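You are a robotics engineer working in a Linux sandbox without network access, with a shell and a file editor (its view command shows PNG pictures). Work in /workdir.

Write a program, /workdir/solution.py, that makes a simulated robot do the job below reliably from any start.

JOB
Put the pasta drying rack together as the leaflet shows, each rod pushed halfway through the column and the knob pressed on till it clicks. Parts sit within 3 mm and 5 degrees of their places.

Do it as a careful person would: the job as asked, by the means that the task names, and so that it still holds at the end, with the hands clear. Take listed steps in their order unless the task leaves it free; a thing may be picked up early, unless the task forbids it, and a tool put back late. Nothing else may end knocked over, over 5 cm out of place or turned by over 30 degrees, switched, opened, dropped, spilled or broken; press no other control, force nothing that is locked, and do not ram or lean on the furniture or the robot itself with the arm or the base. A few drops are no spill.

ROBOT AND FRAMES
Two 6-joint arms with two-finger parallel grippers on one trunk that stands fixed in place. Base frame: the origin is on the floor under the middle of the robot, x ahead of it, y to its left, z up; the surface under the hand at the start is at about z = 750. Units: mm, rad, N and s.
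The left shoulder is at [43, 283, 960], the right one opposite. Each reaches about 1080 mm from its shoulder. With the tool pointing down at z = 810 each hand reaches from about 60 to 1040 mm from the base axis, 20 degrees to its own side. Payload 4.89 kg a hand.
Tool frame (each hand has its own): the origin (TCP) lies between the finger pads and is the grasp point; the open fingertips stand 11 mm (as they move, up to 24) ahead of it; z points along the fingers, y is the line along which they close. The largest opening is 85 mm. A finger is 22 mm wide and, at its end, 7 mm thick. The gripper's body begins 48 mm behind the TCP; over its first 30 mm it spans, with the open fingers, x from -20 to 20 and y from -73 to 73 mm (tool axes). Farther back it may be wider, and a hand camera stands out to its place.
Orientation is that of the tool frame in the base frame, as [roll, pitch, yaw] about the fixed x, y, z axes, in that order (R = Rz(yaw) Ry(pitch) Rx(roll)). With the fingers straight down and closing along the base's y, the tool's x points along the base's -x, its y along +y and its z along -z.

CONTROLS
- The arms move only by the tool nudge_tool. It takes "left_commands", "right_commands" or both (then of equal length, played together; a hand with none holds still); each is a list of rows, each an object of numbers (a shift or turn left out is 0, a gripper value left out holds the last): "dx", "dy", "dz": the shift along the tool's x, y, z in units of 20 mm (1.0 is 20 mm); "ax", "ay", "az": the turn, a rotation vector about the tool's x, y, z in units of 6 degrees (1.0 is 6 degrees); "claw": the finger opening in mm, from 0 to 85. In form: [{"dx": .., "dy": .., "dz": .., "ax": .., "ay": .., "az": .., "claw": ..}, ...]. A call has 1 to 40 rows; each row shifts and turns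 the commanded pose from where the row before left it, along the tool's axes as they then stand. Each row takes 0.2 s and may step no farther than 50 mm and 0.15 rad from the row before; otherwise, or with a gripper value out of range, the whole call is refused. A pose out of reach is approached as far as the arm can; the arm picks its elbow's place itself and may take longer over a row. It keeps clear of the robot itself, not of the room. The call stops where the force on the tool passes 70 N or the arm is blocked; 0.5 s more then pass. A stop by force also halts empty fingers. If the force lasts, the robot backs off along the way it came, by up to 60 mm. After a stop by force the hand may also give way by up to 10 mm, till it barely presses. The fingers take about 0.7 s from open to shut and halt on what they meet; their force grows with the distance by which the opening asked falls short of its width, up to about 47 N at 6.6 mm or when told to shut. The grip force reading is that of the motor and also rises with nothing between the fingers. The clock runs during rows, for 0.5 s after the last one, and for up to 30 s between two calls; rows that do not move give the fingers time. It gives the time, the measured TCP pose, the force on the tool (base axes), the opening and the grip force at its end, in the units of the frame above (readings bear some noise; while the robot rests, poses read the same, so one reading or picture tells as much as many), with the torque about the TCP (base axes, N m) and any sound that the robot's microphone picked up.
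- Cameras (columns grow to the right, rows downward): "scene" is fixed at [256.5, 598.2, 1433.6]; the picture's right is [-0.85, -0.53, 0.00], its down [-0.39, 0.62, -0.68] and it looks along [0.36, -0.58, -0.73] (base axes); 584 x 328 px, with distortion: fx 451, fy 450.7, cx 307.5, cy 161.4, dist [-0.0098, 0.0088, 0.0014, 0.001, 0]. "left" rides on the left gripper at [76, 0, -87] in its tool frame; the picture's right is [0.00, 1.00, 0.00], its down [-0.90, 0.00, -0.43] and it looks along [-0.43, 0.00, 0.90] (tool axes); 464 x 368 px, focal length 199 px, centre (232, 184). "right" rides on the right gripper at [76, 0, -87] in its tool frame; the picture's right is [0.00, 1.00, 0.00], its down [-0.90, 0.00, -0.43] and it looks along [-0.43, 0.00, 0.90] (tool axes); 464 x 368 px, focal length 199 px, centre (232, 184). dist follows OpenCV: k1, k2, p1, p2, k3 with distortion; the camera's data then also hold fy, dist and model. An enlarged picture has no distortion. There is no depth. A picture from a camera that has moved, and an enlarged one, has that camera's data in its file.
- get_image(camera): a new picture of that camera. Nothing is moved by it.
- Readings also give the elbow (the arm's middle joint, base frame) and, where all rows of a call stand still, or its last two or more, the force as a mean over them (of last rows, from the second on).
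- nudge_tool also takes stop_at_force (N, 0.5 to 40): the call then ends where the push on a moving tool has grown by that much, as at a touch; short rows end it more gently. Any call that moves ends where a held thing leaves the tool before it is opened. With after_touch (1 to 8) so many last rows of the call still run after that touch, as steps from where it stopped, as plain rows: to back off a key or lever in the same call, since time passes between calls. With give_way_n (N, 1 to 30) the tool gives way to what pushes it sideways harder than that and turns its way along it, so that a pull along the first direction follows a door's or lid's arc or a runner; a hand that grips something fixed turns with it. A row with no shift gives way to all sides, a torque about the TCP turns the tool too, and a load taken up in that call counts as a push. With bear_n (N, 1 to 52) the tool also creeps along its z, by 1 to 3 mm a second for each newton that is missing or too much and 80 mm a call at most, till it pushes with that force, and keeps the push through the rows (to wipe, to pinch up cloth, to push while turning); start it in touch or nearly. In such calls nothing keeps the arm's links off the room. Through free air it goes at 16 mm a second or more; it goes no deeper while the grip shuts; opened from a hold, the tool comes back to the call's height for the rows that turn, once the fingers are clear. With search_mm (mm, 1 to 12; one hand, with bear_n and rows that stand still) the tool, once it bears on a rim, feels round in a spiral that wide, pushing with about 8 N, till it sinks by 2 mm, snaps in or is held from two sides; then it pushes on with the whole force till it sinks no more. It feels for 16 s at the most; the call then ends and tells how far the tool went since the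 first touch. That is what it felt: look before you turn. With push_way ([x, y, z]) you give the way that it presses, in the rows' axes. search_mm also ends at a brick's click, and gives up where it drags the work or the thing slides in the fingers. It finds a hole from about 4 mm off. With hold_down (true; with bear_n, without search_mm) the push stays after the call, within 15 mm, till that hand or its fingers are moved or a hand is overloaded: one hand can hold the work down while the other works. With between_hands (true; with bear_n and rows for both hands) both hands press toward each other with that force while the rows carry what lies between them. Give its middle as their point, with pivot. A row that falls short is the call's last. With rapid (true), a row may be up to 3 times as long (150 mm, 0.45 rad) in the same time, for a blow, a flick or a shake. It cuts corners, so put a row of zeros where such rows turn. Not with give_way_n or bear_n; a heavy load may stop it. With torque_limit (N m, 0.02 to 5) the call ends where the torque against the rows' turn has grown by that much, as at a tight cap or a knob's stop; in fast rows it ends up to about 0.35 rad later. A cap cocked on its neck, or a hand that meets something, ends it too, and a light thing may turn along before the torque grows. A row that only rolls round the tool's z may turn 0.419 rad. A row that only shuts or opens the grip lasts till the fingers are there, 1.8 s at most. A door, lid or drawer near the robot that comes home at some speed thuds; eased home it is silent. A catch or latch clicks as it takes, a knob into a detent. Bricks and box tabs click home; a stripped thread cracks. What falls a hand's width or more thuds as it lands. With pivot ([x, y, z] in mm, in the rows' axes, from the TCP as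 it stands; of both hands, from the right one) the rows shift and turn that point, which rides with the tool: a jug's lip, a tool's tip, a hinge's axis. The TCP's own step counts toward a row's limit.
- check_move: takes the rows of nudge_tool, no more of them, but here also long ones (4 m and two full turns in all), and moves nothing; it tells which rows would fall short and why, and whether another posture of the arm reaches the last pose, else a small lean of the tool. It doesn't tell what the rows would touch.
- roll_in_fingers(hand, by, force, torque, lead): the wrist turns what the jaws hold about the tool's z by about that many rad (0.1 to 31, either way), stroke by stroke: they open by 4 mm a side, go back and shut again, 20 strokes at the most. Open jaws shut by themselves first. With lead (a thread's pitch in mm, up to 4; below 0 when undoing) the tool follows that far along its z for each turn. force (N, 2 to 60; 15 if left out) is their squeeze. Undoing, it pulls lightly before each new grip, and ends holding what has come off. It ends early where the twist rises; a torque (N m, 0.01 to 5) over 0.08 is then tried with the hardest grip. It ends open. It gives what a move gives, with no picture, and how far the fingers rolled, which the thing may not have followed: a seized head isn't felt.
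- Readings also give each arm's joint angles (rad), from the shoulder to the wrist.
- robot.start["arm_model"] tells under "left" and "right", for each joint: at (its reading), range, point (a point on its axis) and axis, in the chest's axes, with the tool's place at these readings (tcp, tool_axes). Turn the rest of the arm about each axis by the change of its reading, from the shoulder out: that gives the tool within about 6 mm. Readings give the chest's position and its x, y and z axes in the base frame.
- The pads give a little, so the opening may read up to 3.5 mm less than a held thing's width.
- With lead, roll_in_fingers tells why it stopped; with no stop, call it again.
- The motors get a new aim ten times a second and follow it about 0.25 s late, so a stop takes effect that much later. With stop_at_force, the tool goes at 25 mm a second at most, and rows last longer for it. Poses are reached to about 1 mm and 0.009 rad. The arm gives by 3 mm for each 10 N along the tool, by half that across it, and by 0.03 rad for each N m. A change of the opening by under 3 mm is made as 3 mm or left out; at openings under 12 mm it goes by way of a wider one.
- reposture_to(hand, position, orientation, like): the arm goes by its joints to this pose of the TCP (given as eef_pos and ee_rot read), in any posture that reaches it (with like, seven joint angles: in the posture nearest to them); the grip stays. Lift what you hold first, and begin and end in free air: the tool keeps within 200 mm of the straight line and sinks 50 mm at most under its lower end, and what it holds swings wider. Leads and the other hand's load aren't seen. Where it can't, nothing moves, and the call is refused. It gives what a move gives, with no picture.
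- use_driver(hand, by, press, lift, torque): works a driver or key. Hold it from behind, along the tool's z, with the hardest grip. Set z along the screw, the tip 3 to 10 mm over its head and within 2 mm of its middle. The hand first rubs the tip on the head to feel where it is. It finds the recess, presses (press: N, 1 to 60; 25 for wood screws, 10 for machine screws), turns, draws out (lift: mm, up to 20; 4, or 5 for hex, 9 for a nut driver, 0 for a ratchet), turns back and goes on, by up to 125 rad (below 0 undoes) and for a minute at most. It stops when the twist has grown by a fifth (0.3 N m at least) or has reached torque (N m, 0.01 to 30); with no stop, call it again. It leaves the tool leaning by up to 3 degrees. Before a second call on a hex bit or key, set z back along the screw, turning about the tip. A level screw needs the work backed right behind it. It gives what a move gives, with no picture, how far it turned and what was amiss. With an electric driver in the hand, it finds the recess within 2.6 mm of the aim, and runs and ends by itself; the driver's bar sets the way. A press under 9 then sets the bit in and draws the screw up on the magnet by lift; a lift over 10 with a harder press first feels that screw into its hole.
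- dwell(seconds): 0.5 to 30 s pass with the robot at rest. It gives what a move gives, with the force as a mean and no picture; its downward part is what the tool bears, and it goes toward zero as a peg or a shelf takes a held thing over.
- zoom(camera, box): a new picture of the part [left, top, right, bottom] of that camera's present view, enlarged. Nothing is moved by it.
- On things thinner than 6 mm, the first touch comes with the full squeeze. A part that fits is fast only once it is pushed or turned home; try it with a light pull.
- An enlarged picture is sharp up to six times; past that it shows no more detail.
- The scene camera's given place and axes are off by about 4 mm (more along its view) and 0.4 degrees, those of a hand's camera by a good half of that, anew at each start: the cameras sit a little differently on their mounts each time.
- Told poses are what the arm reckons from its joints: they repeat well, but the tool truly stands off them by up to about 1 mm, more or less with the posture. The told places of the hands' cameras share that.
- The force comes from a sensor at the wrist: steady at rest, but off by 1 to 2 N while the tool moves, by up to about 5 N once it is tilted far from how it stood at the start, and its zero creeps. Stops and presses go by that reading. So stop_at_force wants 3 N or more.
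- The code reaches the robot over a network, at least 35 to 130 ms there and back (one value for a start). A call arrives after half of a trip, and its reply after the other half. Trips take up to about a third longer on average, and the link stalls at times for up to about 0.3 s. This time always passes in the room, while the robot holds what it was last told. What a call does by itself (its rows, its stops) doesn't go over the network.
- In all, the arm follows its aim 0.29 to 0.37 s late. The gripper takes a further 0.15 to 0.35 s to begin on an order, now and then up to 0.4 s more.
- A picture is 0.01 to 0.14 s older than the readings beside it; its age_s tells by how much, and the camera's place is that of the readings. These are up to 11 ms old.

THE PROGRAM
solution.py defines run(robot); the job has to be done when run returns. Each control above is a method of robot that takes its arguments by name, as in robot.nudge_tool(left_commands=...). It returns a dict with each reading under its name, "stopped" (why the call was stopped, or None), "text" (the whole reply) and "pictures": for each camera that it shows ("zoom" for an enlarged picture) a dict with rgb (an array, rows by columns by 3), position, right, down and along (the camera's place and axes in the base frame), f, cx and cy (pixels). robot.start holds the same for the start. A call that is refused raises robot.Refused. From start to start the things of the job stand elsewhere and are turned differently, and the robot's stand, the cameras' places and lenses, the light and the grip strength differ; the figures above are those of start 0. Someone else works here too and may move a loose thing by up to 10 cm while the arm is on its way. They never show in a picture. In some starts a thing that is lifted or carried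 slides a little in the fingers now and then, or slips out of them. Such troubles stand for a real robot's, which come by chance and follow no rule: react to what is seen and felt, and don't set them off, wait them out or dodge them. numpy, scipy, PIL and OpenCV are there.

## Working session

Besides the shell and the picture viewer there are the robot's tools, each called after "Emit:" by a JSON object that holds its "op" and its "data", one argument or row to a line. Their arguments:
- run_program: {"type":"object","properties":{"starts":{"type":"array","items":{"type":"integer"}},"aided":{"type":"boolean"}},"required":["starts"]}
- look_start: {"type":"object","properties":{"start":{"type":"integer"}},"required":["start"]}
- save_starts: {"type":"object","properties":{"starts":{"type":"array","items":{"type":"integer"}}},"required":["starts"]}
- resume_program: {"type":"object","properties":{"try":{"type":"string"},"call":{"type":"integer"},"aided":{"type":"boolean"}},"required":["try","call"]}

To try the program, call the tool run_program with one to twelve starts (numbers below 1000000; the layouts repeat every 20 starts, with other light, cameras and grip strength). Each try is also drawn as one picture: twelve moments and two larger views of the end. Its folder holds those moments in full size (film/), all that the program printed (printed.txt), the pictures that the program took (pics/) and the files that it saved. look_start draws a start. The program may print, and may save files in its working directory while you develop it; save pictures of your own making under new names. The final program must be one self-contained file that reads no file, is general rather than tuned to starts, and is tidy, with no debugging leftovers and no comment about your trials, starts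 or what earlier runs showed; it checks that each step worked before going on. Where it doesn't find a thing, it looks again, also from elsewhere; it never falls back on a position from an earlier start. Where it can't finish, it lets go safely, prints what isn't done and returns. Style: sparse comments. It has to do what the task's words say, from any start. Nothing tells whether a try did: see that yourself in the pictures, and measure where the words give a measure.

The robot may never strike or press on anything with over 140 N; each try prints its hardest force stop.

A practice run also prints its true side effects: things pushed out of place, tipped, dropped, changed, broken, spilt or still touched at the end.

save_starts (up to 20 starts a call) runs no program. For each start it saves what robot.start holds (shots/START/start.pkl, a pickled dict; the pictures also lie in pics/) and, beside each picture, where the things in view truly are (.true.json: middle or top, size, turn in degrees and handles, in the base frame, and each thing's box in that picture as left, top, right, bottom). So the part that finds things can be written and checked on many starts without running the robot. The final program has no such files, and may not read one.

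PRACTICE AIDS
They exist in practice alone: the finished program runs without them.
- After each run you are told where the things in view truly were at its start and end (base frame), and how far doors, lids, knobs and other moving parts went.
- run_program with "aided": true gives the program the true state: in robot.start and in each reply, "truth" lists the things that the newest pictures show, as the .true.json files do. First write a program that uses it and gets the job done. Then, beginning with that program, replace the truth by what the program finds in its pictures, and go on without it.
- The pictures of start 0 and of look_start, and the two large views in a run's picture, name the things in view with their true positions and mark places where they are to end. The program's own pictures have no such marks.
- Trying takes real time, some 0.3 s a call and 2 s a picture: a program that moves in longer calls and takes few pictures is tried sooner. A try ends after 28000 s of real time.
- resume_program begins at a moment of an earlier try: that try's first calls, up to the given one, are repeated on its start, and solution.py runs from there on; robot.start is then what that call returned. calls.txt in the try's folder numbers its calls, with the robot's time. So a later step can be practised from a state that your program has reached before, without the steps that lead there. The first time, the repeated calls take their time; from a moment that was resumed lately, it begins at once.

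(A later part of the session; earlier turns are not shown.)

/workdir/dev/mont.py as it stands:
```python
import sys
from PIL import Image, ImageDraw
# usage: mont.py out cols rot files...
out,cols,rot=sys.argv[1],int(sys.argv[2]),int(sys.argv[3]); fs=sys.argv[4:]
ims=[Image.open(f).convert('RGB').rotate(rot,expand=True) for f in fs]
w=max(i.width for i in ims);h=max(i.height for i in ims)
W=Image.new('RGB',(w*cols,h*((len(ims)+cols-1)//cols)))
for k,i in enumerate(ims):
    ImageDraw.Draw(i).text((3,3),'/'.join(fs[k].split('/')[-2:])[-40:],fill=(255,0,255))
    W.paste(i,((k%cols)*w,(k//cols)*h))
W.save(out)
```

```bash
        return self.view(self.cell.robot.zoom(camera=self.name, box=box)["pictures"]["zoom"])

    def calibrate(self, pictures):
        views = [GripperView(picture, Pose(), MOUNT, 85) for picture in pictures]
        seen, _ = fit(views, gripper_outline, MOUNT, (5, 5, 9, 0.35, 0.35, 0.35), count=3000)
        self.mount = MOUNT @ seen.inv() @ MOUNT

    def peer(self, target, distance, slants=(0, 20, 35), bearings=circle(8)):
        """Takes the camera to where it has the target in the clear part of its picture."""
        things, shape, options = self.obstacles(), gripper_balls(85), []
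        screens = self.obstacles(skip=("table", "foot", "column", "board"))
        for slant in rad(slants):
            for bearing in bearings if slant else [0]:
                way = slanted(slant, bearing)
                sight = target + np.outer(np.linspace(40, distance, 40), way)
                hidden = min(thing.distance(sight).min() for thing in screens) < 20
                for spin in circle(8):
                    R = frame(-way, heading(spin)) @ rot(Y * rad(10))
                    pose = Pose(target + distance * way - R @ MOUNT.p, R)
                    price = abs(slant - rad(slants[0])) + hidden + self.detour(pose)
                    options.append((price + self.cost([pose], shape, things + [CLUTTER]), pose))
        self.travel(self.cell.cheapest(options, "to look from"))
        self.claw(85)
EOF
cat > m5_job.py <<'EOF'


# ---------------------------------------------------------------- finding the parts

class Cell:
    """The robot, and what is known of the things on the table."""

    def __init__(self, robot):
        self.robot, self.reading, self.sounds = robot, robot.start, ""
        self.random, self.doubt = np.random.default_rng(0), 0.0
        self.things = {"table": Box(Pose([850, 0, TABLE - 100]), [600, 900, 100]),
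                       "trunk": Box(Pose([0, 0, 400]), [200, 600, 410]),
                       "mast": Box(Pose([-30, 0, 1200]), [130, 110, 500])}
        self.places, self.table, self.leaflet, self.rack = {}, None, None, None
        self.left, self.right = Hand(self, "left"), Hand(self, "right")
        self.left.other, self.right.other = self.right, self.left
        self.standing, self.threaded = False, 0

    def cheapest(self, options, purpose):
        options = [(price + self.doubt * self.random.random(), choice) for price, choice in options if price < np.inf]
        if not options:
            raise Trouble(f"there is no room {purpose}")
        return min(options, key=lambda option: option[0])[1]

    def forget(self, prefix):
        self.things = {name: thing for name, thing in self.things.items() if not name.startswith(prefix)}

    def survey(self):
        views = []
        for hand in (self.left, self.right):
            shots = [(hand.plain, hand.pose)]
            eye = np.array([520, -230 * hand.arm.side, 1330]) + self.doubt * self.random.uniform(-80, 80, 3)
            for tilt in rad([3, 28]):
                R = rot(-tilt * Y) @ DOWN
                hand.travel(Pose(eye - R @ MOUNT.p, R))
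                shots.append((hand.picture(), hand.pose))
            hand.calibrate([picture for picture, _ in shots])
            views += [View(picture, pose, hand.mount, 85) for picture, pose in shots[1:]]
        self.table, self.leaflet = table_outline(views), find_leaflet(views)
        if self.leaflet is None:
            raise Trouble("the leaflet's stand is not in sight")
        sheet = self.leaflet @ Pose(LEAFLET_SLOPE / 2, frame(LEAFLET_SLOPE, X))
        self.things["leaflet"] = Box(sheet, [6, LEAFLET_HALF + 6, norm(LEAFLET_SLOPE) / 2 + 3])
        self.things["leaflet base"] = Box(self.leaflet @ Pose(97 * X), [100, LEAFLET_HALF + 6, 4])
        for part in (FOOT, COLUMN, ROD, KNOB):
            spots = [spot for view in views[::2] for spot in self.spot(part, view)]
            if spots:
                self.places[part.name] = max(spots, key=lambda spot: spot[0])[1].p
        self.right.park()
        self.find_rack()

    def spot(self, part, view):
        """Rough poses of what looks like that part, as (score, pose), likeliest first."""
        ground = view.on_level(view.pixels(), TABLE + 25)
        usable = (view.sees(ground) & (depth_inside(self.table, ground) > -25)).astype(np.uint8)
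        sheet = view.project(self.leaflet(leaflet_border(5).reshape(-1, 3)))
        usable = cv2.fillConvexPoly(usable, cv2.convexHull(np.clip(sheet, -9e3, 9e3).astype(np.int32)), 0) > 0
        if part is KNOB:
            return [(score, Pose(view.on_level(uv, TABLE + 22))) for score, uv in red_blobs(view, usable)]
        return [(score, Pose(middle, frame(way, Z))) for score, middle, way in find_bars(view, usable, *part.bar)]

    def locate(self, part, hand, study):
        """Looks where the part was last, then all over the table. Gives what study makes of it."""
        last = self.places.get(part.name)
        grid = [np.array([x, y, TABLE]) for x in (480, 720) for y in (0, 280, -280, 560, -560)]
        agenda = [(place, 0) for place in (grid if last is None else [last] + sorted(grid, key=lambda g: norm(g - last)))]
        while agenda:
            place, followed = agenda.pop(0)
            place = np.r_[place[:2], TABLE + 25]
            looker = self.send_to_look(hand, place, 300 if part in (FOOT, KNOB) and not self.standing else 420)
            if looker is None:
                continue
            view = looker.look()
            spots = self.spot(part, view)
            found = study(looker, view, [spot for spot in spots if norm(spot[1].p - place) < 150])
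            if found:
                return found
            if followed < 2:
                agenda[:0] = [(pose.p, followed + 1) for _, pose in spots[:2 - followed] if norm(pose.p - place) > 40]
        raise Trouble(f"the {part.name} is nowhere to be seen")

    def send_to_look(self, hand, *where):
        for looker in (hand, hand.other):
            if looker.part is None and looker.aim is looker.haven:
                try:
                    looker.peer(*where)
                    return looker
                except Trouble:
                    pass
        return None

    def find_rack(self):
        self.place_rack(self.locate(FOOT, self.left, self.study_foot))

    def place_rack(self, rack):
        self.rack, self.places["foot"] = rack, rack.p
        self.things["foot"] = Box(rack.back(FOOT_THICK / 2), [FOOT_HALF, FOOT_HALF, FOOT_THICK / 2])
        if self.standing:
            self.things["column"] = Capsule(rack.p, rack((COLUMN_TOP - 5) * Z), COLUMN_RADIUS)
        for k in range(self.threaded):
            self.things[f"spoke {k}"] = ROD.at(rack @ HOLES[k])

    def study_foot(self, hand, view, spots):
        for _, rough in spots[:2]:
            foot, quality = fit([view], foot_outline, Pose(rough.p, frame(Z, rough.z)), (25, 25, 0, 0, 0, 8))
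            if quality < 0.6:
                continue
            turns = [foot.turned(Z * turn, foot.p) for turn in circle(4)]
            if self.standing:
                return min(turns, key=self.rack.apart)
            close = hand.zoom(foot.p, 30)
            foot, quality = max((fit([close], mortise_outline, turn, (3, 3, 0, 0, 0, 0)) for turn in turns[:2]),
                                key=lambda result: result[1])
            if quality > 0.6:
                return foot
        return None

    def study_column(self, hand, view, spots):
        for _, rough in spots[:2]:
            close = hand.zoom(rough([[0, 0, -140], [0, 0, 140]]), 40)
            results = []
            for flip in (0, np.pi):
                column = rough.turned(Z * flip, rough.p).back(125)
                column, _ = fit([close], shaft_outline, column, (20, 10, 25, 4, 0, 0), rough)
                column, _ = search([close], column_outline, column, (0, 0, 12, 0, 0, 90))
                results.append(fit([close], column_outline, column, (1, 1, 2, 0, 0, 6)))
            column, quality = max(results, key=lambda result: result[1])
            if quality > 0.6:
                for _, knob in self.spot(KNOB, view)[:1]:
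                    self.things["knob"], self.places["knob"] = Capsule(knob.p - 5 * Z, knob.p + 5 * Z, 17), knob.p
                return column, [close]
        return None

    def study_rod(self, hand, view, spots):
        for _, rough in sorted(spots, key=lambda spot: (-min(spot[0], 0.75), norm(spot[1].p - self.rack.p)))[:3]:
            close = hand.zoom(rough([[0, 0, -ROD_HALF], [0, 0, ROD_HALF]]), 25)
            rod, quality = fit([close], rod_outline, rough, (25, 8, 20, 2, 0, 0))
            if quality > 0.65:
                self.forget("rod")
                for i, (score, other) in enumerate(spots):
                    if score > 0.7 and other is not rough:
                        self.things[f"rod {i}"] = ROD.at(other)
                return rod, [close]
        return None

    def study_knob(self, hand, view, spots):
        for _, rough in spots[:1]:
            views = [hand.zoom(rough.p, 30)]
            sight = unit(view.camera.p - rough.p)
            hand.peer(rough.p, 230, (45, 35), [b for b in circle(12) if between(slanted(rad(40), b), sight) > 0.5])
            views.append(hand.zoom(rough.p, 40))
            blobs = [red_blobs(close, True) for close in views]
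            if not all(blobs):
                return None
            middle = crossing([close.camera.p for close in views], [v.rays(b[0][1]) for v, b in zip(views, blobs)])
            results = []
            for axis in [Z, -Z] + [slanted(KNOB_LYING, bearing) for bearing in circle(12)]:
                guess = Pose(middle + 2 * axis, frame(axis, X + 0.1 * Z))
                results.append(search(views, knob_outline, guess, (3, 3, 3, 0, 0, 15), Pose(middle), 300))
            knob = max(results, key=lambda result: result[1])[0]
            knob, quality = fit(views, knob_outline, knob, (2, 2, 2, 0, 0, 10), Pose(middle))
            if quality > 0.45:
                return knob, views
        return None


# ---------------------------------------------------------------- the job

APPROACH, ROD_GRIP, STAND_OFF = 60.0, 60.0, ROD_HALF + COLUMN_RADIUS + 40


def grasp_at(point, R, width, room, depth):
    """Tool pose with that point between the pads, drawn back till the fingertips stay within the room below it."""
    corner = 11 * abs(R[2, 0]) + (width / 2 + 12) * abs(R[2, 1])
    return Pose(point, R).back(max(depth, fingertip(width) - (room - corner) / -R[2, 2]))


class Job(Cell):
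    def __init__(self, robot):
        super().__init__(robot)
        self.slots, self.pinch = [], None

    def take(self, hand, part, pose, views, choose_grasp, reach):
        for _ in range(3):
            self.places[part.name] = pose(part.balls[:, :3].mean(0))
            grasp = choose_grasp(pose)
            hand.claw(part.width + 18)
            hand.travel(grasp.back(APPROACH))
            near = hand.zoom(pose.p, 35) if part is KNOB else hand.look()
            pivot = Pose(grasp.p, frame(Z, np.cross(grasp.y, Z)))
            planned, (pose, quality) = pose, fit(views + [near], part.outline, pose, reach, pivot)
            if quality < 0.5:
                raise Trouble(f"the {part.name} is not where it was")
            if pose.apart(planned) < 8:
                break
        else:
            raise Trouble(f"the {part.name} does not lie still")
        held = grasp.inv() @ planned
        grasp = pose @ held.inv()
        hand.slide(grasp.back(40))
        if not hand.slide(hand.aim + (grasp.p - hand.pose.p), feel=8) and norm(hand.pose.p - grasp.p) > 3:
            raise Trouble(f"the fingers met something beside the {part.name}")
        hand.claw(0)
        hand.part, hand.held, hand.source = part, hand.pose.inv() @ pose, pose
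        hand.check_grip()
        hand.haven = hand.aim + 55 * Z
        hand.slide(hand.haven, 9)

    def set_down(self, hand, place):
        tool, width = place @ hand.held.inv(), hand.part.width
        hand.travel(tool + 55 * Z)
        hand.slide(tool + 18 * Z)
        hand.slide(tool + -1.5 * Z, 2.5, feel=4)
        hand.claw(width + 16)
        hand.haven = hand.aim.back(APPROACH)
        hand.slide(hand.haven)

    def measure_held(self, hand, views, reach):
        pose, quality = fit(views, hand.part.outline, hand.pose @ hand.held, reach, hand.pose.back(-12), 4000)
        if quality < 0.45:
            raise Trouble(f"the {hand.part.name} has shifted in the fingers")
        hand.held = hand.pose.inv() @ pose
        return pose

    # -------- column

    def column_seats(self, held):
        hand, things = self.left, self.left.obstacles(skip=("arm", "foot", "table"))
        for turn in (0, np.pi):
            seat = self.rack.turned(Z * turn, self.rack.p)
            tool = seat @ held.inv()
            yield (hand.cost([tool + 60 * Z, tool], hand.shape(COLUMN, held), things)
                   + hand.cost([tool.back(APPROACH)], gripper_balls(60), things)), seat

    def column_grasp(self, column):
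        if abs(column.p[2] - COLUMN_REST) < 4 and "board" not in self.things:
            board = Pose([*column.p[:2], TABLE], frame(Z, column.z))
            self.things["board"] = Box(board @ Pose([125, 16, 0]), [160, 75, 8])
            self.things["board peg"] = Box(board @ Pose([62, 57, 0]), [5, 5, 18])
            for along in (35, 125):
                self.things[f"board cradle {along}"] = Box(board @ Pose(along * X), [6, 28, 25])
        hand, things, options = self.left, self.left.obstacles(), []
        for along, lean, roll, room in product((90, 75, 102, 62), rad([30, 42, 18]), rad([0, 15, -15, 30, -30]), (22, 15)):
            R = rot(column.z * roll) @ frame(column.z, Z) @ frame(-np.cos(lean) * X - np.sin(lean) * Z, -Z)
            grasp = grasp_at(column(along * Z), R, COLUMN.width, room, 5)
            depth = grasp.inv()(column(along * Z))[2]
            price = hand.cost([grasp.back(APPROACH), grasp], gripper_balls(COLUMN.width + 18), things)
            if price < np.inf and depth < 16:
                price += abs(along - 90) / 60 + abs(lean - rad(30)) + abs(roll) + depth / 10
                options.append((price + min(price for price, _ in self.column_seats(grasp.inv() @ column)), grasp))
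        return self.cheapest(options, "to grasp the column")

    def stand_column(self):
        hand, helper = self.left, self.right
        if hand.part is None:
            column, views = self.locate(COLUMN, hand, self.study_column)
            self.take(hand, COLUMN, column, views, self.column_grasp, (6, 6, 10, 1, 6, 1.5))
        seat = self.cheapest(self.column_seats(hand.held), "to stand the column up")
        hand.travel((seat + 55 * Z) @ hand.held.inv())
        across = azimuth(hand.pose.y) + rad([0, 25, -25, 45, -45, 180, 155, 205, 135, 225])
        helper.peer(seat(90 * Z), 300, (60, 50, 40), across)
        views = [helper.look(), hand.look()]
        column = self.measure_held(hand, views, (15, 1.5, 15, 3, 10, 3))
        for view in views:
            view.blockers.append(Capsule(column(-TENON * Z), column(COLUMN_TOP * Z), COLUMN_RADIUS + 2))
        foot, quality = fit(views, foot_outline, seat, (6, 6, 0, 0, 0, 3))
        if quality < 0.5:
            raise Trouble("the foot is not where it was")
        seat = foot if foot.apart(seat) > 3 else seat.toward(foot, 0.5)
        tenon = hand.held(-TENON * Z)
        hand.slide((seat + (TENON + 5) * Z) @ hand.held.inv())
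        for shift in [0 * Z] + [2.5 * heading(bearing) for bearing in circle(6)]:
            hand.bring(tenon, seat.p + 5 * Z + shift)
            above = hand.aim
            hand.slide(above + -(TENON + 14) * Z, 2.5, feel=14)
            if hand.pose(hand.held.p)[2] < seat.p[2] + 3:
                break
            hand.slide(above)
        else:
            raise Trouble("the column does not go into the foot")
        hand.claw(60)
        hand.haven = hand.aim.back(APPROACH)
        hand.slide(hand.haven)
        column, quality = fit([helper.look(), hand.look()], column_outline, seat, (4, 4, 8, 2, 2, 4))
        if quality < 0.5 or abs(column.p[2] - seat.p[2]) > 3:
            raise Trouble("the column does not stand in the foot")
        self.standing = True
        self.place_rack(Pose(seat.p, frame(Z, column.x)))

    # -------- rods

    def rod_grasp(self, rod):
        hand, things, options = self.right, self.right.obstacles(), []
        racked = abs(rod.p[2] - ROD_REST) < 4 and abs(rod.z[2]) < 0.03
        styles = [(ROD_GRIP, rad(30), 15)] if racked else [(behind, 0, 4) for behind in (0, 30, -30, 60, -60)]
        for (behind, lean, room), side, roll in product(styles, (1, -1), rad([0, 10, -10, 20, -20] if racked else [0])):
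            way = side * rod.z
            R = rot(way * roll) @ frame(way, Z) @ frame(np.sin(lean) * Z - np.cos(lean) * X, -Z)
            grasp = grasp_at(rod.p - behind * way, R, ROD.width, room, 12)
            poses = [grasp.back(APPROACH), grasp.back(0 if racked else 3), grasp + 55 * Z]
            price = abs(behind) / 100 + 2 * abs(roll) + self.right.detour(grasp)
            options.append((price + hand.cost(poses, gripper_balls(ROD.width + 18), things), grasp))
        return self.cheapest(options, "to grasp the rod")

    def plan_threading(self, k):
        """From which side the rod goes in, and how the other hand steadies the column; both in the rack's frame."""
        hand, holder = self.right, self.left
        things, pushes = hand.obstacles(skip=("arm", "column")), []
        for flip, roll in product((0, np.pi), rad([0, 15, -15, 30, -30, 45, -45])):
            hole = HOLES[k] @ Pose(R=rot(X * flip) @ rot(Z * roll))
            poses = [(self.rack @ hole).back(d) @ hand.held.inv() for d in (STAND_OFF + 15, 140, 70, 0)]
            price = hand.cost(poses, hand.shape(), things)
            price += hand.cost([poses[-1], poses[-1].back(APPROACH)], gripper_balls(ROD.width + 16), things)
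            if price < np.inf:
                pushes.append((price + abs(roll), hole, hand.bulk(poses + [poses[-1].back(APPROACH)], gripper_balls(26))))
        things = holder.obstacles(skip=("arm", "column")) + [ROD.at(self.rack @ HOLES[k])]
        pinches, options = [self.pinch] if self.pinch else [], []
        for slant, bearing, side in product(rad([35, 20, 50]), circle(18), (1, -1)):
            R = frame(-slanted(slant, bearing), side * heading(bearing))
            pinches.append(Pose((COLUMN_TOP - 6) * Z - R @ [3 * side, 0, fingertip(COLUMN.width) - 5], R))
        for pinch in pinches:
            tool = self.rack @ pinch
            price = holder.cost([tool.back(APPROACH), tool], gripper_balls(50), things)
            if price < np.inf:
                price += 0.6 * (pinch is not self.pinch) + 0.5 * (pinch.x[2] > 0) + abs(between(pinch.z, -Z) - rad(35))
                bulk = holder.bulk([tool], gripper_balls(COLUMN.width))
                for push_price, hole, swept in pushes:
                    gap = (swept.distance(bulk.centres) - 1.3 * bulk.radii).min()
                    if gap > 5:
                        options.append((price + push_price + 2 * np.exp(-gap / 15), (hole, pinch)))
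        return self.cheapest(options, "to push the rod in")

    def steady(self, pinch):
        """Pinches the column's top: it has play in the foot, and a rod would wedge if it tipped."""
        holder = self.left
        if pinch is self.pinch:
            return
        self.unsteady()
        holder.claw(50)
        holder.travel((self.rack @ pinch).back(APPROACH))
        column, quality = fit([holder.look()], column_outline, self.rack, (8, 8, 1, 0, 0, 1))
        if quality < 0.45:
            raise Trouble("the column is not where it was")
        if norm(column.p - self.rack.p) > 2.5:
            self.place_rack(self.rack + (column.p - self.rack.p) * [1, 1, 0])
        tool = column @ pinch
        holder.slide(tool.back(28))
        if not holder.slide(holder.aim + (tool.p - holder.pose.p), feel=8):
            raise Trouble("the fingers met the column's top")
        self.pinch = pinch
        holder.claw(0)
        if abs(holder.opening - COLUMN.width) > 4:
            raise Trouble("the column's top is not in the fingers")

    def unsteady(self):
        if self.pinch:
            self.pinch = None
            self.left.claw(50)
            self.left.slide(self.left.haven)

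    def fetch_rod(self):
        hand = self.right
        while hand.part is None:
            rod, views = self.locate(ROD, hand, self.study_rod)
            self.take(hand, ROD, rod, views, self.rod_grasp, (6, 6, 12, 0, 8, 1.5))
            way = hand.held.z * -np.sign(hand.held.z[0])
            hand.held = Pose(hand.held.p, frame(way, -Z))
            hand.source = Pose(hand.source.p, hand.pose.R @ hand.held.R)

    def thread_rod(self):
        hand, k = self.right, self.threaded
        self.fetch_rod()
        hole, pinch = self.plan_threading(k)
        self.steady(pinch)
        for _ in range(3):
            start = (self.rack @ hole).back(STAND_OFF)
            hand.travel(start @ hand.held.inv())
            wide = hand.look()
            rod = self.measure_held(hand, [wide], (15, 1, 12, 0.5, 12, 0.5))
            if norm(rod(ROD_HALF * Z) - start(ROD_HALF * Z)) < 10:
                break
        close = hand.zoom([rod(ROD_HALF * Z), (self.rack @ hole).p], 25)
        rod = self.measure_held(hand, [wide, close], (2, 1, 2, 0.5, 1.5, 0.5))
        close.blockers.append(Capsule(rod(-ROD_HALF * Z), rod(ROD_HALF * Z), 6))
        column, quality = fit([close], column_outline, self.rack, (2, 5, 2, 1.5, 0, 0),
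                              Pose((self.rack @ hole).p, frame(start.z, Z)))
        if quality < 0.45:
            raise Trouble("the hole is not where it should be")
        seat, tip = column @ hole, hand.held(ROD_HALF * Z)
        entry = seat.back(ROD_HALF + COLUMN_RADIUS + 6)
        hand.slide(entry @ hand.held.inv())
        hand.bring(tip, entry(ROD_HALF * Z))
        for left in (125, 60, 0):
            rod = hand.pose @ hand.held
            if not hand.slide(hand.aim + (seat.p - rod(left * Z)), feel=12):
                raise Trouble("the rod does not slide through")
        hand.claw(ROD.width + 16)
        view = hand.look()
        view.blockers.append(self.things["column"])
        rod, quality = fit([view], rod_outline, seat, (2, 2, 20, 2, 2, 0))
        hand.haven = hand.aim.back(APPROACH)
        hand.slide(hand.haven)
        self.threaded += 1
        self.place_rack(self.rack)

    # -------- knob

    def knob_grasps(self, knob, leans, room):
        lying = abs(knob.z[2]) < 0.7
        things = self.left.obstacles(skip=("knob",))
        for bearing, lean in product(azimuth(knob.z) + circle(2) if lying else circle(16), rad(leans)):
            grasp = grasp_at(knob.p, frame(-Z, heading(bearing)) @ rot(Y * lean), KNOB.width, room, 9)
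            poses = [grasp.back(APPROACH), grasp + Z, grasp + 55 * Z]
            yield self.left.cost(poses, gripper_balls(KNOB.width + 18), things) + self.left.detour(grasp), grasp

    def knob_seats(self, held):
        things = self.left.obstacles(skip=("column", "knob"))
        for turn in circle(16):
            seat = self.rack @ Pose((COLUMN_TOP + KNOB_BASE) * Z, rot(Z * turn))
            tool = seat @ held.inv()
            yield self.left.cost([tool + 40 * Z, tool], gripper_balls(46), things) + self.left.detour(tool), seat

    def knob_grasp(self, knob):
        grasps = self.knob_grasps(knob, [0, 15, -15, 30, -30, 45, -45], KNOB_BASE - 3)
        return self.cheapest([(price + 2 * between(grasp.z, -Z), grasp) for price, grasp in grasps], "to grasp the knob")

    def press_knob(self):
        hand = self.left
        self.unsteady()
        self.right.park()
        if hand.part is None:
            knob, views = self.locate(KNOB, hand, self.study_knob)
            self.take(hand, KNOB, knob, views, self.knob_grasp, (5, 5, 4, 0, 0, 6))
            self.forget("knob")
        seat = self.cheapest(self.knob_seats(hand.held), "to put the knob on")
        tool = seat @ hand.held.inv()
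        hand.travel(tool + 30 * Z - 20 * tool.x)
        close = hand.zoom([seat.p - KNOB_BASE * Z, hand.pose(hand.held.p)], 28)
        knob = self.measure_held(hand, [close], (6, 1, 8, 3, 12, 3))
        close.blockers.append(Capsule(knob(-8 * Z), knob.p, 18))
        column, quality = fit([close], column_outline, self.rack, (6, 6, 1, 0, 0, 0))
        if quality < 0.4:
            raise Trouble("the column is not where it was")
        seat = seat + (column.p - self.rack.p)
        hand.slide((seat + (PEG + 5) * Z) @ hand.held.inv())
        hand.bring(hand.held(-KNOB_BASE * Z), seat.p + (PEG + 5 - KNOB_BASE) * Z)
        self.sounds = ""
        hand.slide(hand.aim + -(PEG + 10) * Z, 1.5, feel=5)
        if hand.pose(hand.held.p)[2] > seat.p[2] + 5:
            raise Trouble("the knob does not go over the peg")
        touch = hand.aim
        for _ in range(8):
            if "snap" in self.sounds or hand.read("ft_force")[2] > 52:
                break
            hand.slide(hand.aim + -3 * Z, 1.5)
        hand.slide(touch, 4)
        hand.claw(KNOB.width + 16)
        hand.haven = hand.aim.back(APPROACH)
        hand.slide(hand.haven)


def run(robot):
    job = Job(robot)
    job.survey()
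    job.stand_column()
    for _ in range(6):
        job.thread_rod()
    job.press_knob()
    job.left.park()
EOF
sed -i 's/^import cv2/from itertools import product\n\nimport cv2/' m0_head.py
python3 - <<'EOF'
s=open('/workdir/dev/m3_vision.py').read()
s=s.replace('''    """Picture places of red patches as large as the knob, likeliest first."""''','''    """Red patches as large as the knob, best first, as (score, place in the picture)."""''')
s=s.replace('''                blobs.append((abs(np.log(size)), uv))
    return [uv for _, uv in sorted(blobs, key=lambda blob: blob[0])]''','''                blobs.append((1 - abs(np.log(size)), uv))
    return sorted(blobs, key=lambda blob: -blob[0])''')
open('/workdir/dev/m3_vision.py','w').write(s)
s=open('/workdir/dev/m5_job.py').read()
s=s.replace("hand.travel(tool + 30 * Z - 20 * tool.x)","hand.travel(tool + (30 * Z - 20 * tool.x))")
open('/workdir/dev/m5_job.py','w').write(s)
EOF
cat > dbg.py <<'EOF'


# ======== dev only ========
import pickle as _pk, sys as _sys, time as _time, traceback as _tb
from PIL import Image as _Im
np.set_printoptions(suppress=True, linewidth=200, precision=1)
_S = dict(n=0, call=0, ims=[], truth=None)
def _six(a, b):
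    d = a.inv() @ b
    return np.r_[d.p, np.degrees(rotvec(d.R))]
def _where():
    f = _sys._getframe(2); o = []
    while f and len(o) < 3:
        n = f.f_code.co_name
        if n not in ('send', 'play', '<genexpr>', '<listcomp>', 'picture', 'f'): o.append(n)
        f = f.f_back
    return '<'.join(o)
_fit = fit
def fit(views, outline, guess, reach, pivot=None, count=2000):
    P, q = _fit(views, outline, guess, reach, pivot, count)
    _S['n'] += 1; pv = pivot or guess
    print('  FIT %d %s %s q=%.2f' % (_S['n'], _where(), outline.__name__[:-8], q), 'd', _six(pv, P @ guess.inv() @ pv), 'at', P.p, 'z', P.z.round(3).tolist())
    for v in views:
        im = v.rgb.astype(np.uint8).copy()
        for u in v.project(P(v.visible(outline, P)[:, :3])): cv2.circle(im, (int(round(u[0])), int(round(u[1]))), 1, (0, 80, 255), -1)
        cv2.putText(im, '%d %s %.2f' % (_S['n'], _where()[:30], q), (3, 16), 0, .55, (255, 0, 255), 2)
        _S['ims'].append(im)
    _Im.fromarray(np.hstack(_S['ims'][-len(views):])).save('fit%03d.jpg' % _S['n'], quality=88); _S['ims'] = []
    pp = lambda p: None if p is None else (p.p, p.R)
    _S.setdefault('fits', []).append(dict(n=_S['n'], where=_where(), outline=outline.__name__, guess=pp(guess), reach=reach, pivot=pp(pivot), count=count, got=pp(P), q=q,
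        views=[dict(id=v.pid, tool=pp(v.tool), camera=pp(v.camera), opening=v.opening, blockers=[(b.a, b.a + b.ab, b.radius) for b in v.blockers]) for v in views]))
    return P, q
_vi = View.__init__
def _view_init(self, picture, *a, **k):
    _vi(self, picture, *a, **k); self.pid = picture.get('pid')
View.__init__ = _view_init
def _trouble_init(self, *a):
    Exception.__init__(self, *a); print('  TROUBLE', a, _where())
Trouble.__init__ = _trouble_init
class _Spy:
    def __init__(s, r):
        s.r = r; s.start = r.start; s.Refused = r.Refused; s.pics = {}
        for c, p in r.start['pictures'].items(): s.keep(p, '0' + c)
    def keep(s, p, pid):
        p['pid'] = pid; s.pics[pid] = dict(png=cv2.imencode('.png', p['rgb'])[1], f=p['f'], cx=p['cx'], cy=p['cy'])
    def __getattr__(s, name):
        def f(**k):
            _S['call'] += 1
            l = getattr(s.r, name)(**k)
            if name == 'nudge_tool':
                h = 'left' if 'left_commands' in k else 'right'; o = 'right' if h == 'left' else 'left'
                print('%d t=%.0f %s %s n=%d' % (_S['call'], l['time'], h[0].upper(), _where(), len(k[h + '_commands'])), l[h + '_eef_pos'], 'F', l[h + '_ft_force'], 'w', l[h + '_grip_width'],
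                      ('Fo %s' % l[o + '_ft_force']) if norm(l[o + '_ft_force']) > 4 else '', ('STOP ' + l['stopped'][:110]) if l['stopped'] else '', ('HEARD ' + str(l['heard'])) if l.get('heard') else '')
            for p in (l.get('pictures') or {}).values(): s.keep(p, _S['call'])
            if l.get('truth') and name != 'nudge_tool':
                print('    truth', [(t['name'][-4:], *map(int, t['centre']), int(t['yaw']), t['tilt']) for t in l['truth'] if 'board' not in t['name'] and 'leaf' not in t['name'] and not ('rod' in t['name'] and t['centre'][2] == 775)])
            return l
        return f
_run = run
def run(robot):
    spy = _Spy(robot); t = _time.process_time()
    try: _run(spy)
    except Exception: print('CRASH', _tb.format_exc())
    print('cpu', round(_time.process_time() - t), 'calls', _S['call'], 'pics', len(spy.pics))
    _pk.dump(dict(pics=spy.pics, fits=_S.get('fits')), open('log.pkl', 'wb'))
EOF
cat > build.sh <<'EOF'
#!/bin/bash
# build.sh [final]
cd /workdir/dev
cat m0_head.py m1_parts.py m2_arm.py m3_vision.py m4_hand.py m5_job.py > core.py
if [ "$1" = final ]; then cp core.py ../solution.py; else cat core.py dbg.py > ../solution.py; fi
python3 -m py_compile ../solution.py && wc -l ../solution.py
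EOF
chmod +x build.sh
python3 - <<'EOF'
s=open('/workdir/dev/m2_arm.py').read()
s=s.replace('''        inside = (q > self.low + 0.08).all() and (q < self.high - 0.08).all() and 0.25 < q[4] < 2.75
        return q if inside else None
''','''        return q if self.allows(q) else None

    def allows(self, q):
        return bool(np.all((q > self.low) & (q < self.high)))
''')
s=s.replace('''        self.low, self.high = np.delete(model["range"], 2, axis=0).T
''','''        self.low, self.high = (np.delete(model["range"], 2, axis=0) + [0.08, -0.08]).T
        self.low[2], self.low[4], self.high[4] = 0.3, 0.25, 2.75
''')
s=s.replace("if not -1 < bend < np.cos(0.3):","if abs(bend) >= 1:")
open('/workdir/dev/m2_arm.py','w').write(s)
EOF
./build.sh; df -h /workdir | tail -1
```

```text
1365 ../solution.py
/dev/vda        252G  1.6G   80G   2% /
```

Emit:
{"op": "run_program", "data": {
  "starts": [0],
  "aided": true
}}

```text
start 0: the program ran to its end; ended at 93 s after 51 calls; force stops 0; side effects: drier column is still touched; picture: runs/008_start0/film.png
truly, at the start (base frame, mm): pasta rack foot middle [634.0, 83.0, 762.0], turned -14.0 degrees; rack column middle [599.0, 316.0, 783.0], turned -86.0 degrees; drying rod middle [576.0, -80.0, 775.0], turned 1.0 degrees; drying rod middle [576.0, -120.0, 775.0], turned 1.0 degrees; drying rod middle [577.0, -160.0, 775.0], turned 1.0 degrees; drying rod middle [577.0, -200.0, 775.0], turned 1.0 degrees; drying rod middle [577.0, -240.0, 775.0], turned 1.0 degrees; drying rod middle [578.0, -280.0, 775.0], turned 1.0 degrees; rack knob middle [490.0, 252.0, 774.0], turned 173.0 degrees; rod board middle [577.0, -181.0, 763.0], turned -89.0 degrees; column board middle [599.0, 332.0,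 762.0], turned -86.0 degrees; pasta rack leaflet middle [901.0, -40.0, 883.0], turned -87.0 degrees
truly, at the end (base frame, mm): pasta rack foot middle [634.0, 83.0, 762.0], turned -14.0 degrees; rack column middle [633.0, 81.0, 924.0], turned -115.0 degrees; drying rod middle [576.0, -80.0, 775.0], turned 1.0 degrees; drying rod middle [576.0, -120.0, 775.0], turned 1.0 degrees; drying rod middle [577.0, -160.0, 775.0], turned 1.0 degrees; drying rod middle [577.0, -200.0, 775.0], turned 1.0 degrees; drying rod middle [577.0, -240.0, 775.0], turned 1.0 degrees; drying rod middle [578.0, -280.0, 775.0], turned 1.0 degrees; rack knob middle [490.0, 252.0, 774.0], turned 173.0 degrees; rod board middle [577.0, -181.0, 763.0], turned -89.0 degrees; column board middle [599.0, 332.0, 762.0], turned -86.0 degrees; pasta rack leaflet middle [901.0, -40.0, 883.0], turned -87.0 degrees
 n=3 [629.9, 86.7, 892.0] F [2.6, 1.0, -1.0] w 33.2   
36 t=70 L slide<stand_column<run n=16 [630.2, 86.7, 886.1] F [2.9, 0.7, 1.4] w 33.2  STOP stopped in row 7 (left hand): the force on the tool changed by as much as was asked; the commanded pose now li 
37 t=71 L slide<stand_column<run n=3 [630.1, 86.9, 891.6] F [2.2, 0.9, -1.1] w 33.2   
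38 t=73 L slide<bring<stand_column n=3 [628.0, 86.6, 891.4] F [2.3, 1.1, -0.9] w 33.2   
39 t=74 L slide<bring<stand_column n=3 [627.3, 86.0, 892.2] F [2.6, 1.2, -1.1] w 33.2   
40 t=75 L slide<bring<stand_column n=3 [627.1, 86.7, 891.2] F [2.5, 1.2, -0.9] w 33.2   
41 t=77 L slide<stand_column<run n=16 [627.2, 86.5, 886.1] F [3.0, 0.9, 1.4] w 33.2  STOP stopped in row 7 (left hand): the force on the tool changed by as much as was asked; the commanded pose now li 
42 t=79 L slide<stand_column<run n=3 [627.4, 86.7, 890.9] F [2.3, 0.9, -0.9] w 33.2   
43 t=80 L slide<bring<stand_column n=3 [626.4, 84.6, 891.7] F [2.4, 1.2, -0.8] w 33.2   
44 t=82 L slide<stand_column<run n=16 [626.6, 84.8, 886.3] F [2.7, 0.6, 1.6] w 33.2  STOP stopped in row 7 (left hand): the force on the tool changed by as much as was asked; the commanded pose now li 
45 t=84 L slide<stand_column<run n=3 [626.5, 84.6, 890.6] F [1.9, 0.8, -1.4] w 33.2   
46 t=85 L slide<bring<stand_column n=3 [626.8, 82.4, 891.6] F [2.0, 0.9, -0.8] w 33.2   
47 t=87 L slide<stand_column<run n=16 [626.8, 82.6, 885.9] F [2.9, 0.8, 1.9] w 33.2  STOP stopped in row 7 (left hand): the force on the tool changed by as much as was asked; the commanded pose now li 
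48 t=88 L slide<stand_column<run n=3 [626.9, 82.5, 892.4] F [2.5, 0.6, -1.2] w 33.2   
49 t=90 L slide<bring<stand_column n=3 [629.4, 81.9, 891.8] F [2.4, 1.0, -0.9] w 33.2   
50 t=92 L slide<stand_column<run n=16 [629.1, 82.5, 886.1] F [2.1, 1.1, 1.5] w 33.2  STOP stopped in row 7 (left hand): the force on the tool changed by as much as was asked; the commanded pose now li 
51 t=93 L slide<stand_column<run n=3 [628.8, 82.2, 892.0] F [2.3, 0.9, -1.4] w 33.2   
  TROUBLE ('the column does not go into the foot',) stand_column<run<run
CRASH Traceback (most recent call last):
  File "solution.py", line 1362, in run
    try: _run(spy)
         ~~~~^^^^^
  File "solution.py", line 1296, in run
    job.stand_column()
    ~~~~~~~~~~~~~~~~^^
  File "solution.py", line 1111, in stand_column
    raise Trouble("the column does not go into the foot")
<run_path>.Trouble: the column does not go into the foot

cpu 6 calls 51 pics 14
```

```bash
cd /workdir; head -60 runs/008_start0/printed.txt | cut -c1-230; python3 dev/mont.py pics/m.png 2 0 runs/008_start0/fit0{03,04,06,08,09,10,11}.jpg
```

```text
1 t=3 L travel<survey<run n=11 [600.3, 229.9, 1247.0] F [0.4, 0.5, 0.2] w 85.1   
    truth [('foot', 634, 83, 762, -14, 0), ('lumn', 599, 316, 783, -86, 90), ('knob', 490, 252, 774, 173, 0)]
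3 t=6 L travel<survey<run n=9 [627.1, 230.3, 1289.3] F [1.6, 1.0, 0.8] w 85.1   
    truth [('foot', 634, 83, 762, -14, 0), ('lumn', 599, 316, 783, -86, 90), ('knob', 490, 252, 774, 173, 0)]
  FIT 1 calibrate<survey<run gripper q=0.96 d [-0.9  0.4 -3.2  0.  -0.1  0. ] at [ 76.9  -0.9 -89.7] z [-0.43, -0.002, 0.903]
5 t=9 R travel<survey<run n=12 [600.7, -230.6, 1247.3] F [0.4, -0.3, -0.4] w 85.1   
    truth [('foot', 634, 83, 762, -14, 0), ('lumn', 599, 316, 783, -86, 90), ('knob', 490, 252, 774, 173, 0)]
7 t=12 R travel<survey<run n=9 [627.5, -230.4, 1289.3] F [0.8, -0.3, -1.1] w 85.1   
    truth [('foot', 634, 83, 762, -14, 0), ('lumn', 599, 316, 783, -86, 90), ('knob', 490, 252, 774, 173, 0)]
  FIT 2 calibrate<survey<run gripper q=0.94 d [-1.9  0.8  0.8 -0.  -0.1 -0.1] at [ 74.8  -1.9 -86.2] z [-0.431, -0.002, 0.903]
9 t=19 R travel<park<survey n=15 [480.0, -430.5, 1079.8] F [0.0, -0.3, -0.1] w 85.1   
10 t=23 L travel<peer<send_to_look n=15 [694.3, 81.4, 976.7] F [-0.1, -0.2, 0.4] w 85.1   
    truth [('foot', 634, 83, 762, -14, 0), ('lumn', 599, 316, 783, -86, 90), ('knob', 490, 252, 774, 173, 0)]
  FIT 3 study_foot<locate<find_rack foot q=1.00 d [ 0.2 -1.4  0.   0.   0.   0.3] at [633.7  82.7 774. ] z [0.0, -0.0, 1.0]
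    truth [('foot', 634, 83, 762, -14, 0), ('lumn', 599, 316, 783, -86, 90), ('knob', 490, 252, 774, 173, 0)]
  FIT 4 study_foot<locate<find_rack mortise q=0.41 d [ 4.2  4.3 -0.   0.   0.  -0. ] at [630.5  87.8 774. ] z [0.0, 0.0, 1.0]
  FIT 5 study_foot<locate<find_rack mortise q=0.67 d [ 0.3 -0.2  0.   0.  -0.  -0. ] at [633.4  83.  774. ] z [0.0, 0.0, 1.0]
13 t=27 L travel<peer<send_to_look n=13 [658.1, 316.3, 1096.1] F [0.0, -0.2, -0.2] w 85.1   
    truth [('foot', 634, 83, 762, -14, 0), ('lumn', 599, 316, 783, -86, 90), ('knob', 490, 252, 774, 173, 0)]
    truth [('foot', 634, 83, 762, -14, 0), ('lumn', 599, 316, 783, -86, 90), ('knob', 490, 252, 774, 173, 0)]
  FIT 6 study_column<locate<stand_column shaft q=0.97 d [ 0.1  3.2  1.5  0.  -0.  -0. ] at [474.2 306.5 783.1] z [0.998, 0.07, -0.0]
  FIT 7 study_column<locate<stand_column column q=0.73 d [-0.   0.  -0.2 -0.  -0.   1.7] at [474.2 306.5 783.1] z [0.998, 0.07, -0.0]
  FIT 8 study_column<locate<stand_column shaft q=0.82 d [ 0.2  3.2 11.5  0.1 -0.  -0. ] at [733.7 324.9 783.2] z [-0.997, -0.071, 0.0]
  FIT 9 study_column<locate<stand_column column q=0.69 d [ 0.  -0.   0.   0.   0.  -1.7] at [733.7 324.8 783.2] z [-0.997, -0.071, 0.0]
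16 t=30 L claw<take<stand_column n=3 [658.9, 316.6, 1096.2] F [-0.3, -0.5, -0.3] w 52.4   
17 t=34 L travel<take<stand_column n=13 [596.5, 314.9, 839.2] F [-0.5, -1.3, -0.4] w 52.4   
    truth [('foot', 634, 83, 762, -14, 0), ('lumn', 599, 316, 783, -86, 90), ('knob', 490, 252, 774, 173, 0)]
  FIT 10 take<stand_column<run column q=0.68 d [ 0.1  0.4 -0.1  0.  -0.4  0.1] at [474.4 306.8 782.4] z [0.997, 0.071, 0.007]
19 t=35 L slide<take<stand_column n=4 [586.3, 314.4, 822.1] F [-0.6, -1.2, -0.3] w 52.4   
20 t=38 L slide<take<stand_column n=10 [566.8, 313.0, 787.5] F [-0.4, -1.4, 0.1] w 52.4   
21 t=40 L claw<take<stand_column n=3 [566.7, 313.0, 787.5] F [-0.5, -1.0, -0.2] w 33.2   
22 t=43 L slide<take<stand_column n=9 [566.5, 313.2, 842.2] F [-1.0, -1.5, -2.2] w 33.2   
23 t=49 L travel<stand_column<run n=27 [629.0, 83.3, 921.4] F [2.6, 0.6, -0.1] w 33.2   
24 t=53 R travel<peer<stand_column n=17 [641.3, -79.5, 996.8] F [2.5, 1.2, -1.1] w 85.1   
    truth [('foot', 634, 83, 762, -14, 0), ('lumn', 633, 82, 954, -115, 0), ('knob', 490, 252, 774, 173, 0)]
    truth [('foot', 634, 83, 762, -14, 0), ('lumn', 633, 82, 954, -115, 0), ('knob', 490, 252, 774, 173, 0)]
  FIT 11 measure_held<stand_column<run column q=0.66 d [-0.5 -0.2  1.   0.2  0.4  0.1] at [634.1  82.2 828.8] z [0.004, 0.0, 1.0]
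  FIT 12 stand_column<run<run foot q=1.00 d [-1.4 -0.6  0.   0.   0.  -0.2] at [634.9  83.2 774. ] z [0.0, 0.0, 1.0]
27 t=56 L slide<stand_column<run n=5 [628.4, 83.5, 891.0] F [2.4, 1.1, -0.2] w 33.2   
28 t=57 L slide<bring<stand_column n=3 [629.3, 84.2, 891.5] F [2.2, 0.6, -0.5] w 33.2   
29 t=59 L slide<stand_column<run n=16 [628.9, 84.1, 886.0] F [2.8, 0.4, 1.3] w 33.2  STOP stopped in row 7 (left hand): the force on the tool changed by as much as was asked; the commanded pose now li 
30 t=60 L slide<stand_column<run n=3 [629.2, 84.1, 891.7] F [2.4, 0.6, -1.2] w 33.2   
31 t=62 L slide<bring<stand_column n=3 [630.7, 83.8, 891.6] F [2.0, 0.6, -0.9] w 33.2   
32 t=64 L slide<stand_column<run n=16 [630.6, 84.0, 886.2] F [3.4, 0.2, 1.8] w 33.2  STOP stopped in row 7 (left hand): the force on the tool changed by as much as was asked; the commanded pose now li 
33 t=65 L slide<stand_column<run n=3 [630.6, 84.0, 891.9] F [2.5, 0.8, -1.0] w 33.2   
34 t=66 L slide<bring<stand_column n=3 [629.6, 85.7, 891.3] F [2.5, 0.6, -0.8] w 33.2   
35 t=68 L slide<bring<stand_column n=3 [629.9, 86.7, 892.0] F [2.6, 1.0, -1.0] w 33.2   
36 t=70 L slide<stand_column<run n=16 [630.2, 86.7, 886.1] F [2.9, 0.7, 1.4] w 33.2  STOP stopped in row 7 (left hand): the force on the tool changed by as much as was asked; the commanded pose now li 
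37 t=71 L slide<stand_column<run n=3 [630.1, 86.9, 891.6] F [2.2, 0.9, -1.1] w 33.2   
38 t=73 L slide<bring<stand_column n=3 [628.0, 86.6, 891.4] F [2.3, 1.1, -0.9] w 33.2   
39 t=74 L slide<bring<stand_column n=3 [627.3, 86.0, 892.2] F [2.6, 1.2, -1.1] w 33.2   
40 t=75 L slide<bring<stand_column n=3 [627.1, 86.7, 891.2] F [2.5, 1.2, -0.9] w 33.2   
41 t=77 L slide<stand_column<run n=16 [627.2, 86.5, 886.1] F [3.0, 0.9, 1.4] w 33.2  STOP stopped in row 7 (left hand): the force on the tool changed by as much as was asked; the commanded pose now li 
42 t=79 L slide<stand_column<run n=3 [627.4, 86.7, 890.9] F [2.3, 0.9, -0.9] w 33.2   
43 t=80 L slide<bring<stand_column n=3 [626.4, 84.6, 891.7] F [2.4, 1.2, -0.8] w 33.2   
44 t=82 L slide<stand_column<run n=16 [626.6, 84.8, 886.3] F [2.7, 0.6, 1.6] w 33.2  STOP stopped in row 7 (left hand): the force on the tool changed by as much as was asked; the commanded pose now li 
45 t=84 L slide<stand_column<run n=3 [626.5, 84.6, 890.6] F [1.9, 0.8, -1.4] w 33.2   
46 t=85 L slide<bring<stand_column n=3 [626.8, 82.4, 891.6] F [2.0, 0.9, -0.8] w 33.2   
47 t=87 L slide<stand_column<run n=16 [626.8, 82.6, 885.9] F [2.9, 0.8, 1.9] w 33.2  STOP stopped in row 7 (left hand): the force on the tool changed by as much as was asked; the commanded pose now li 
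48 t=88 L slide<stand_column<run n=3 [626.9, 82.5, 892.4] F [2.5, 0.6, -1.2] w 33.2   
```

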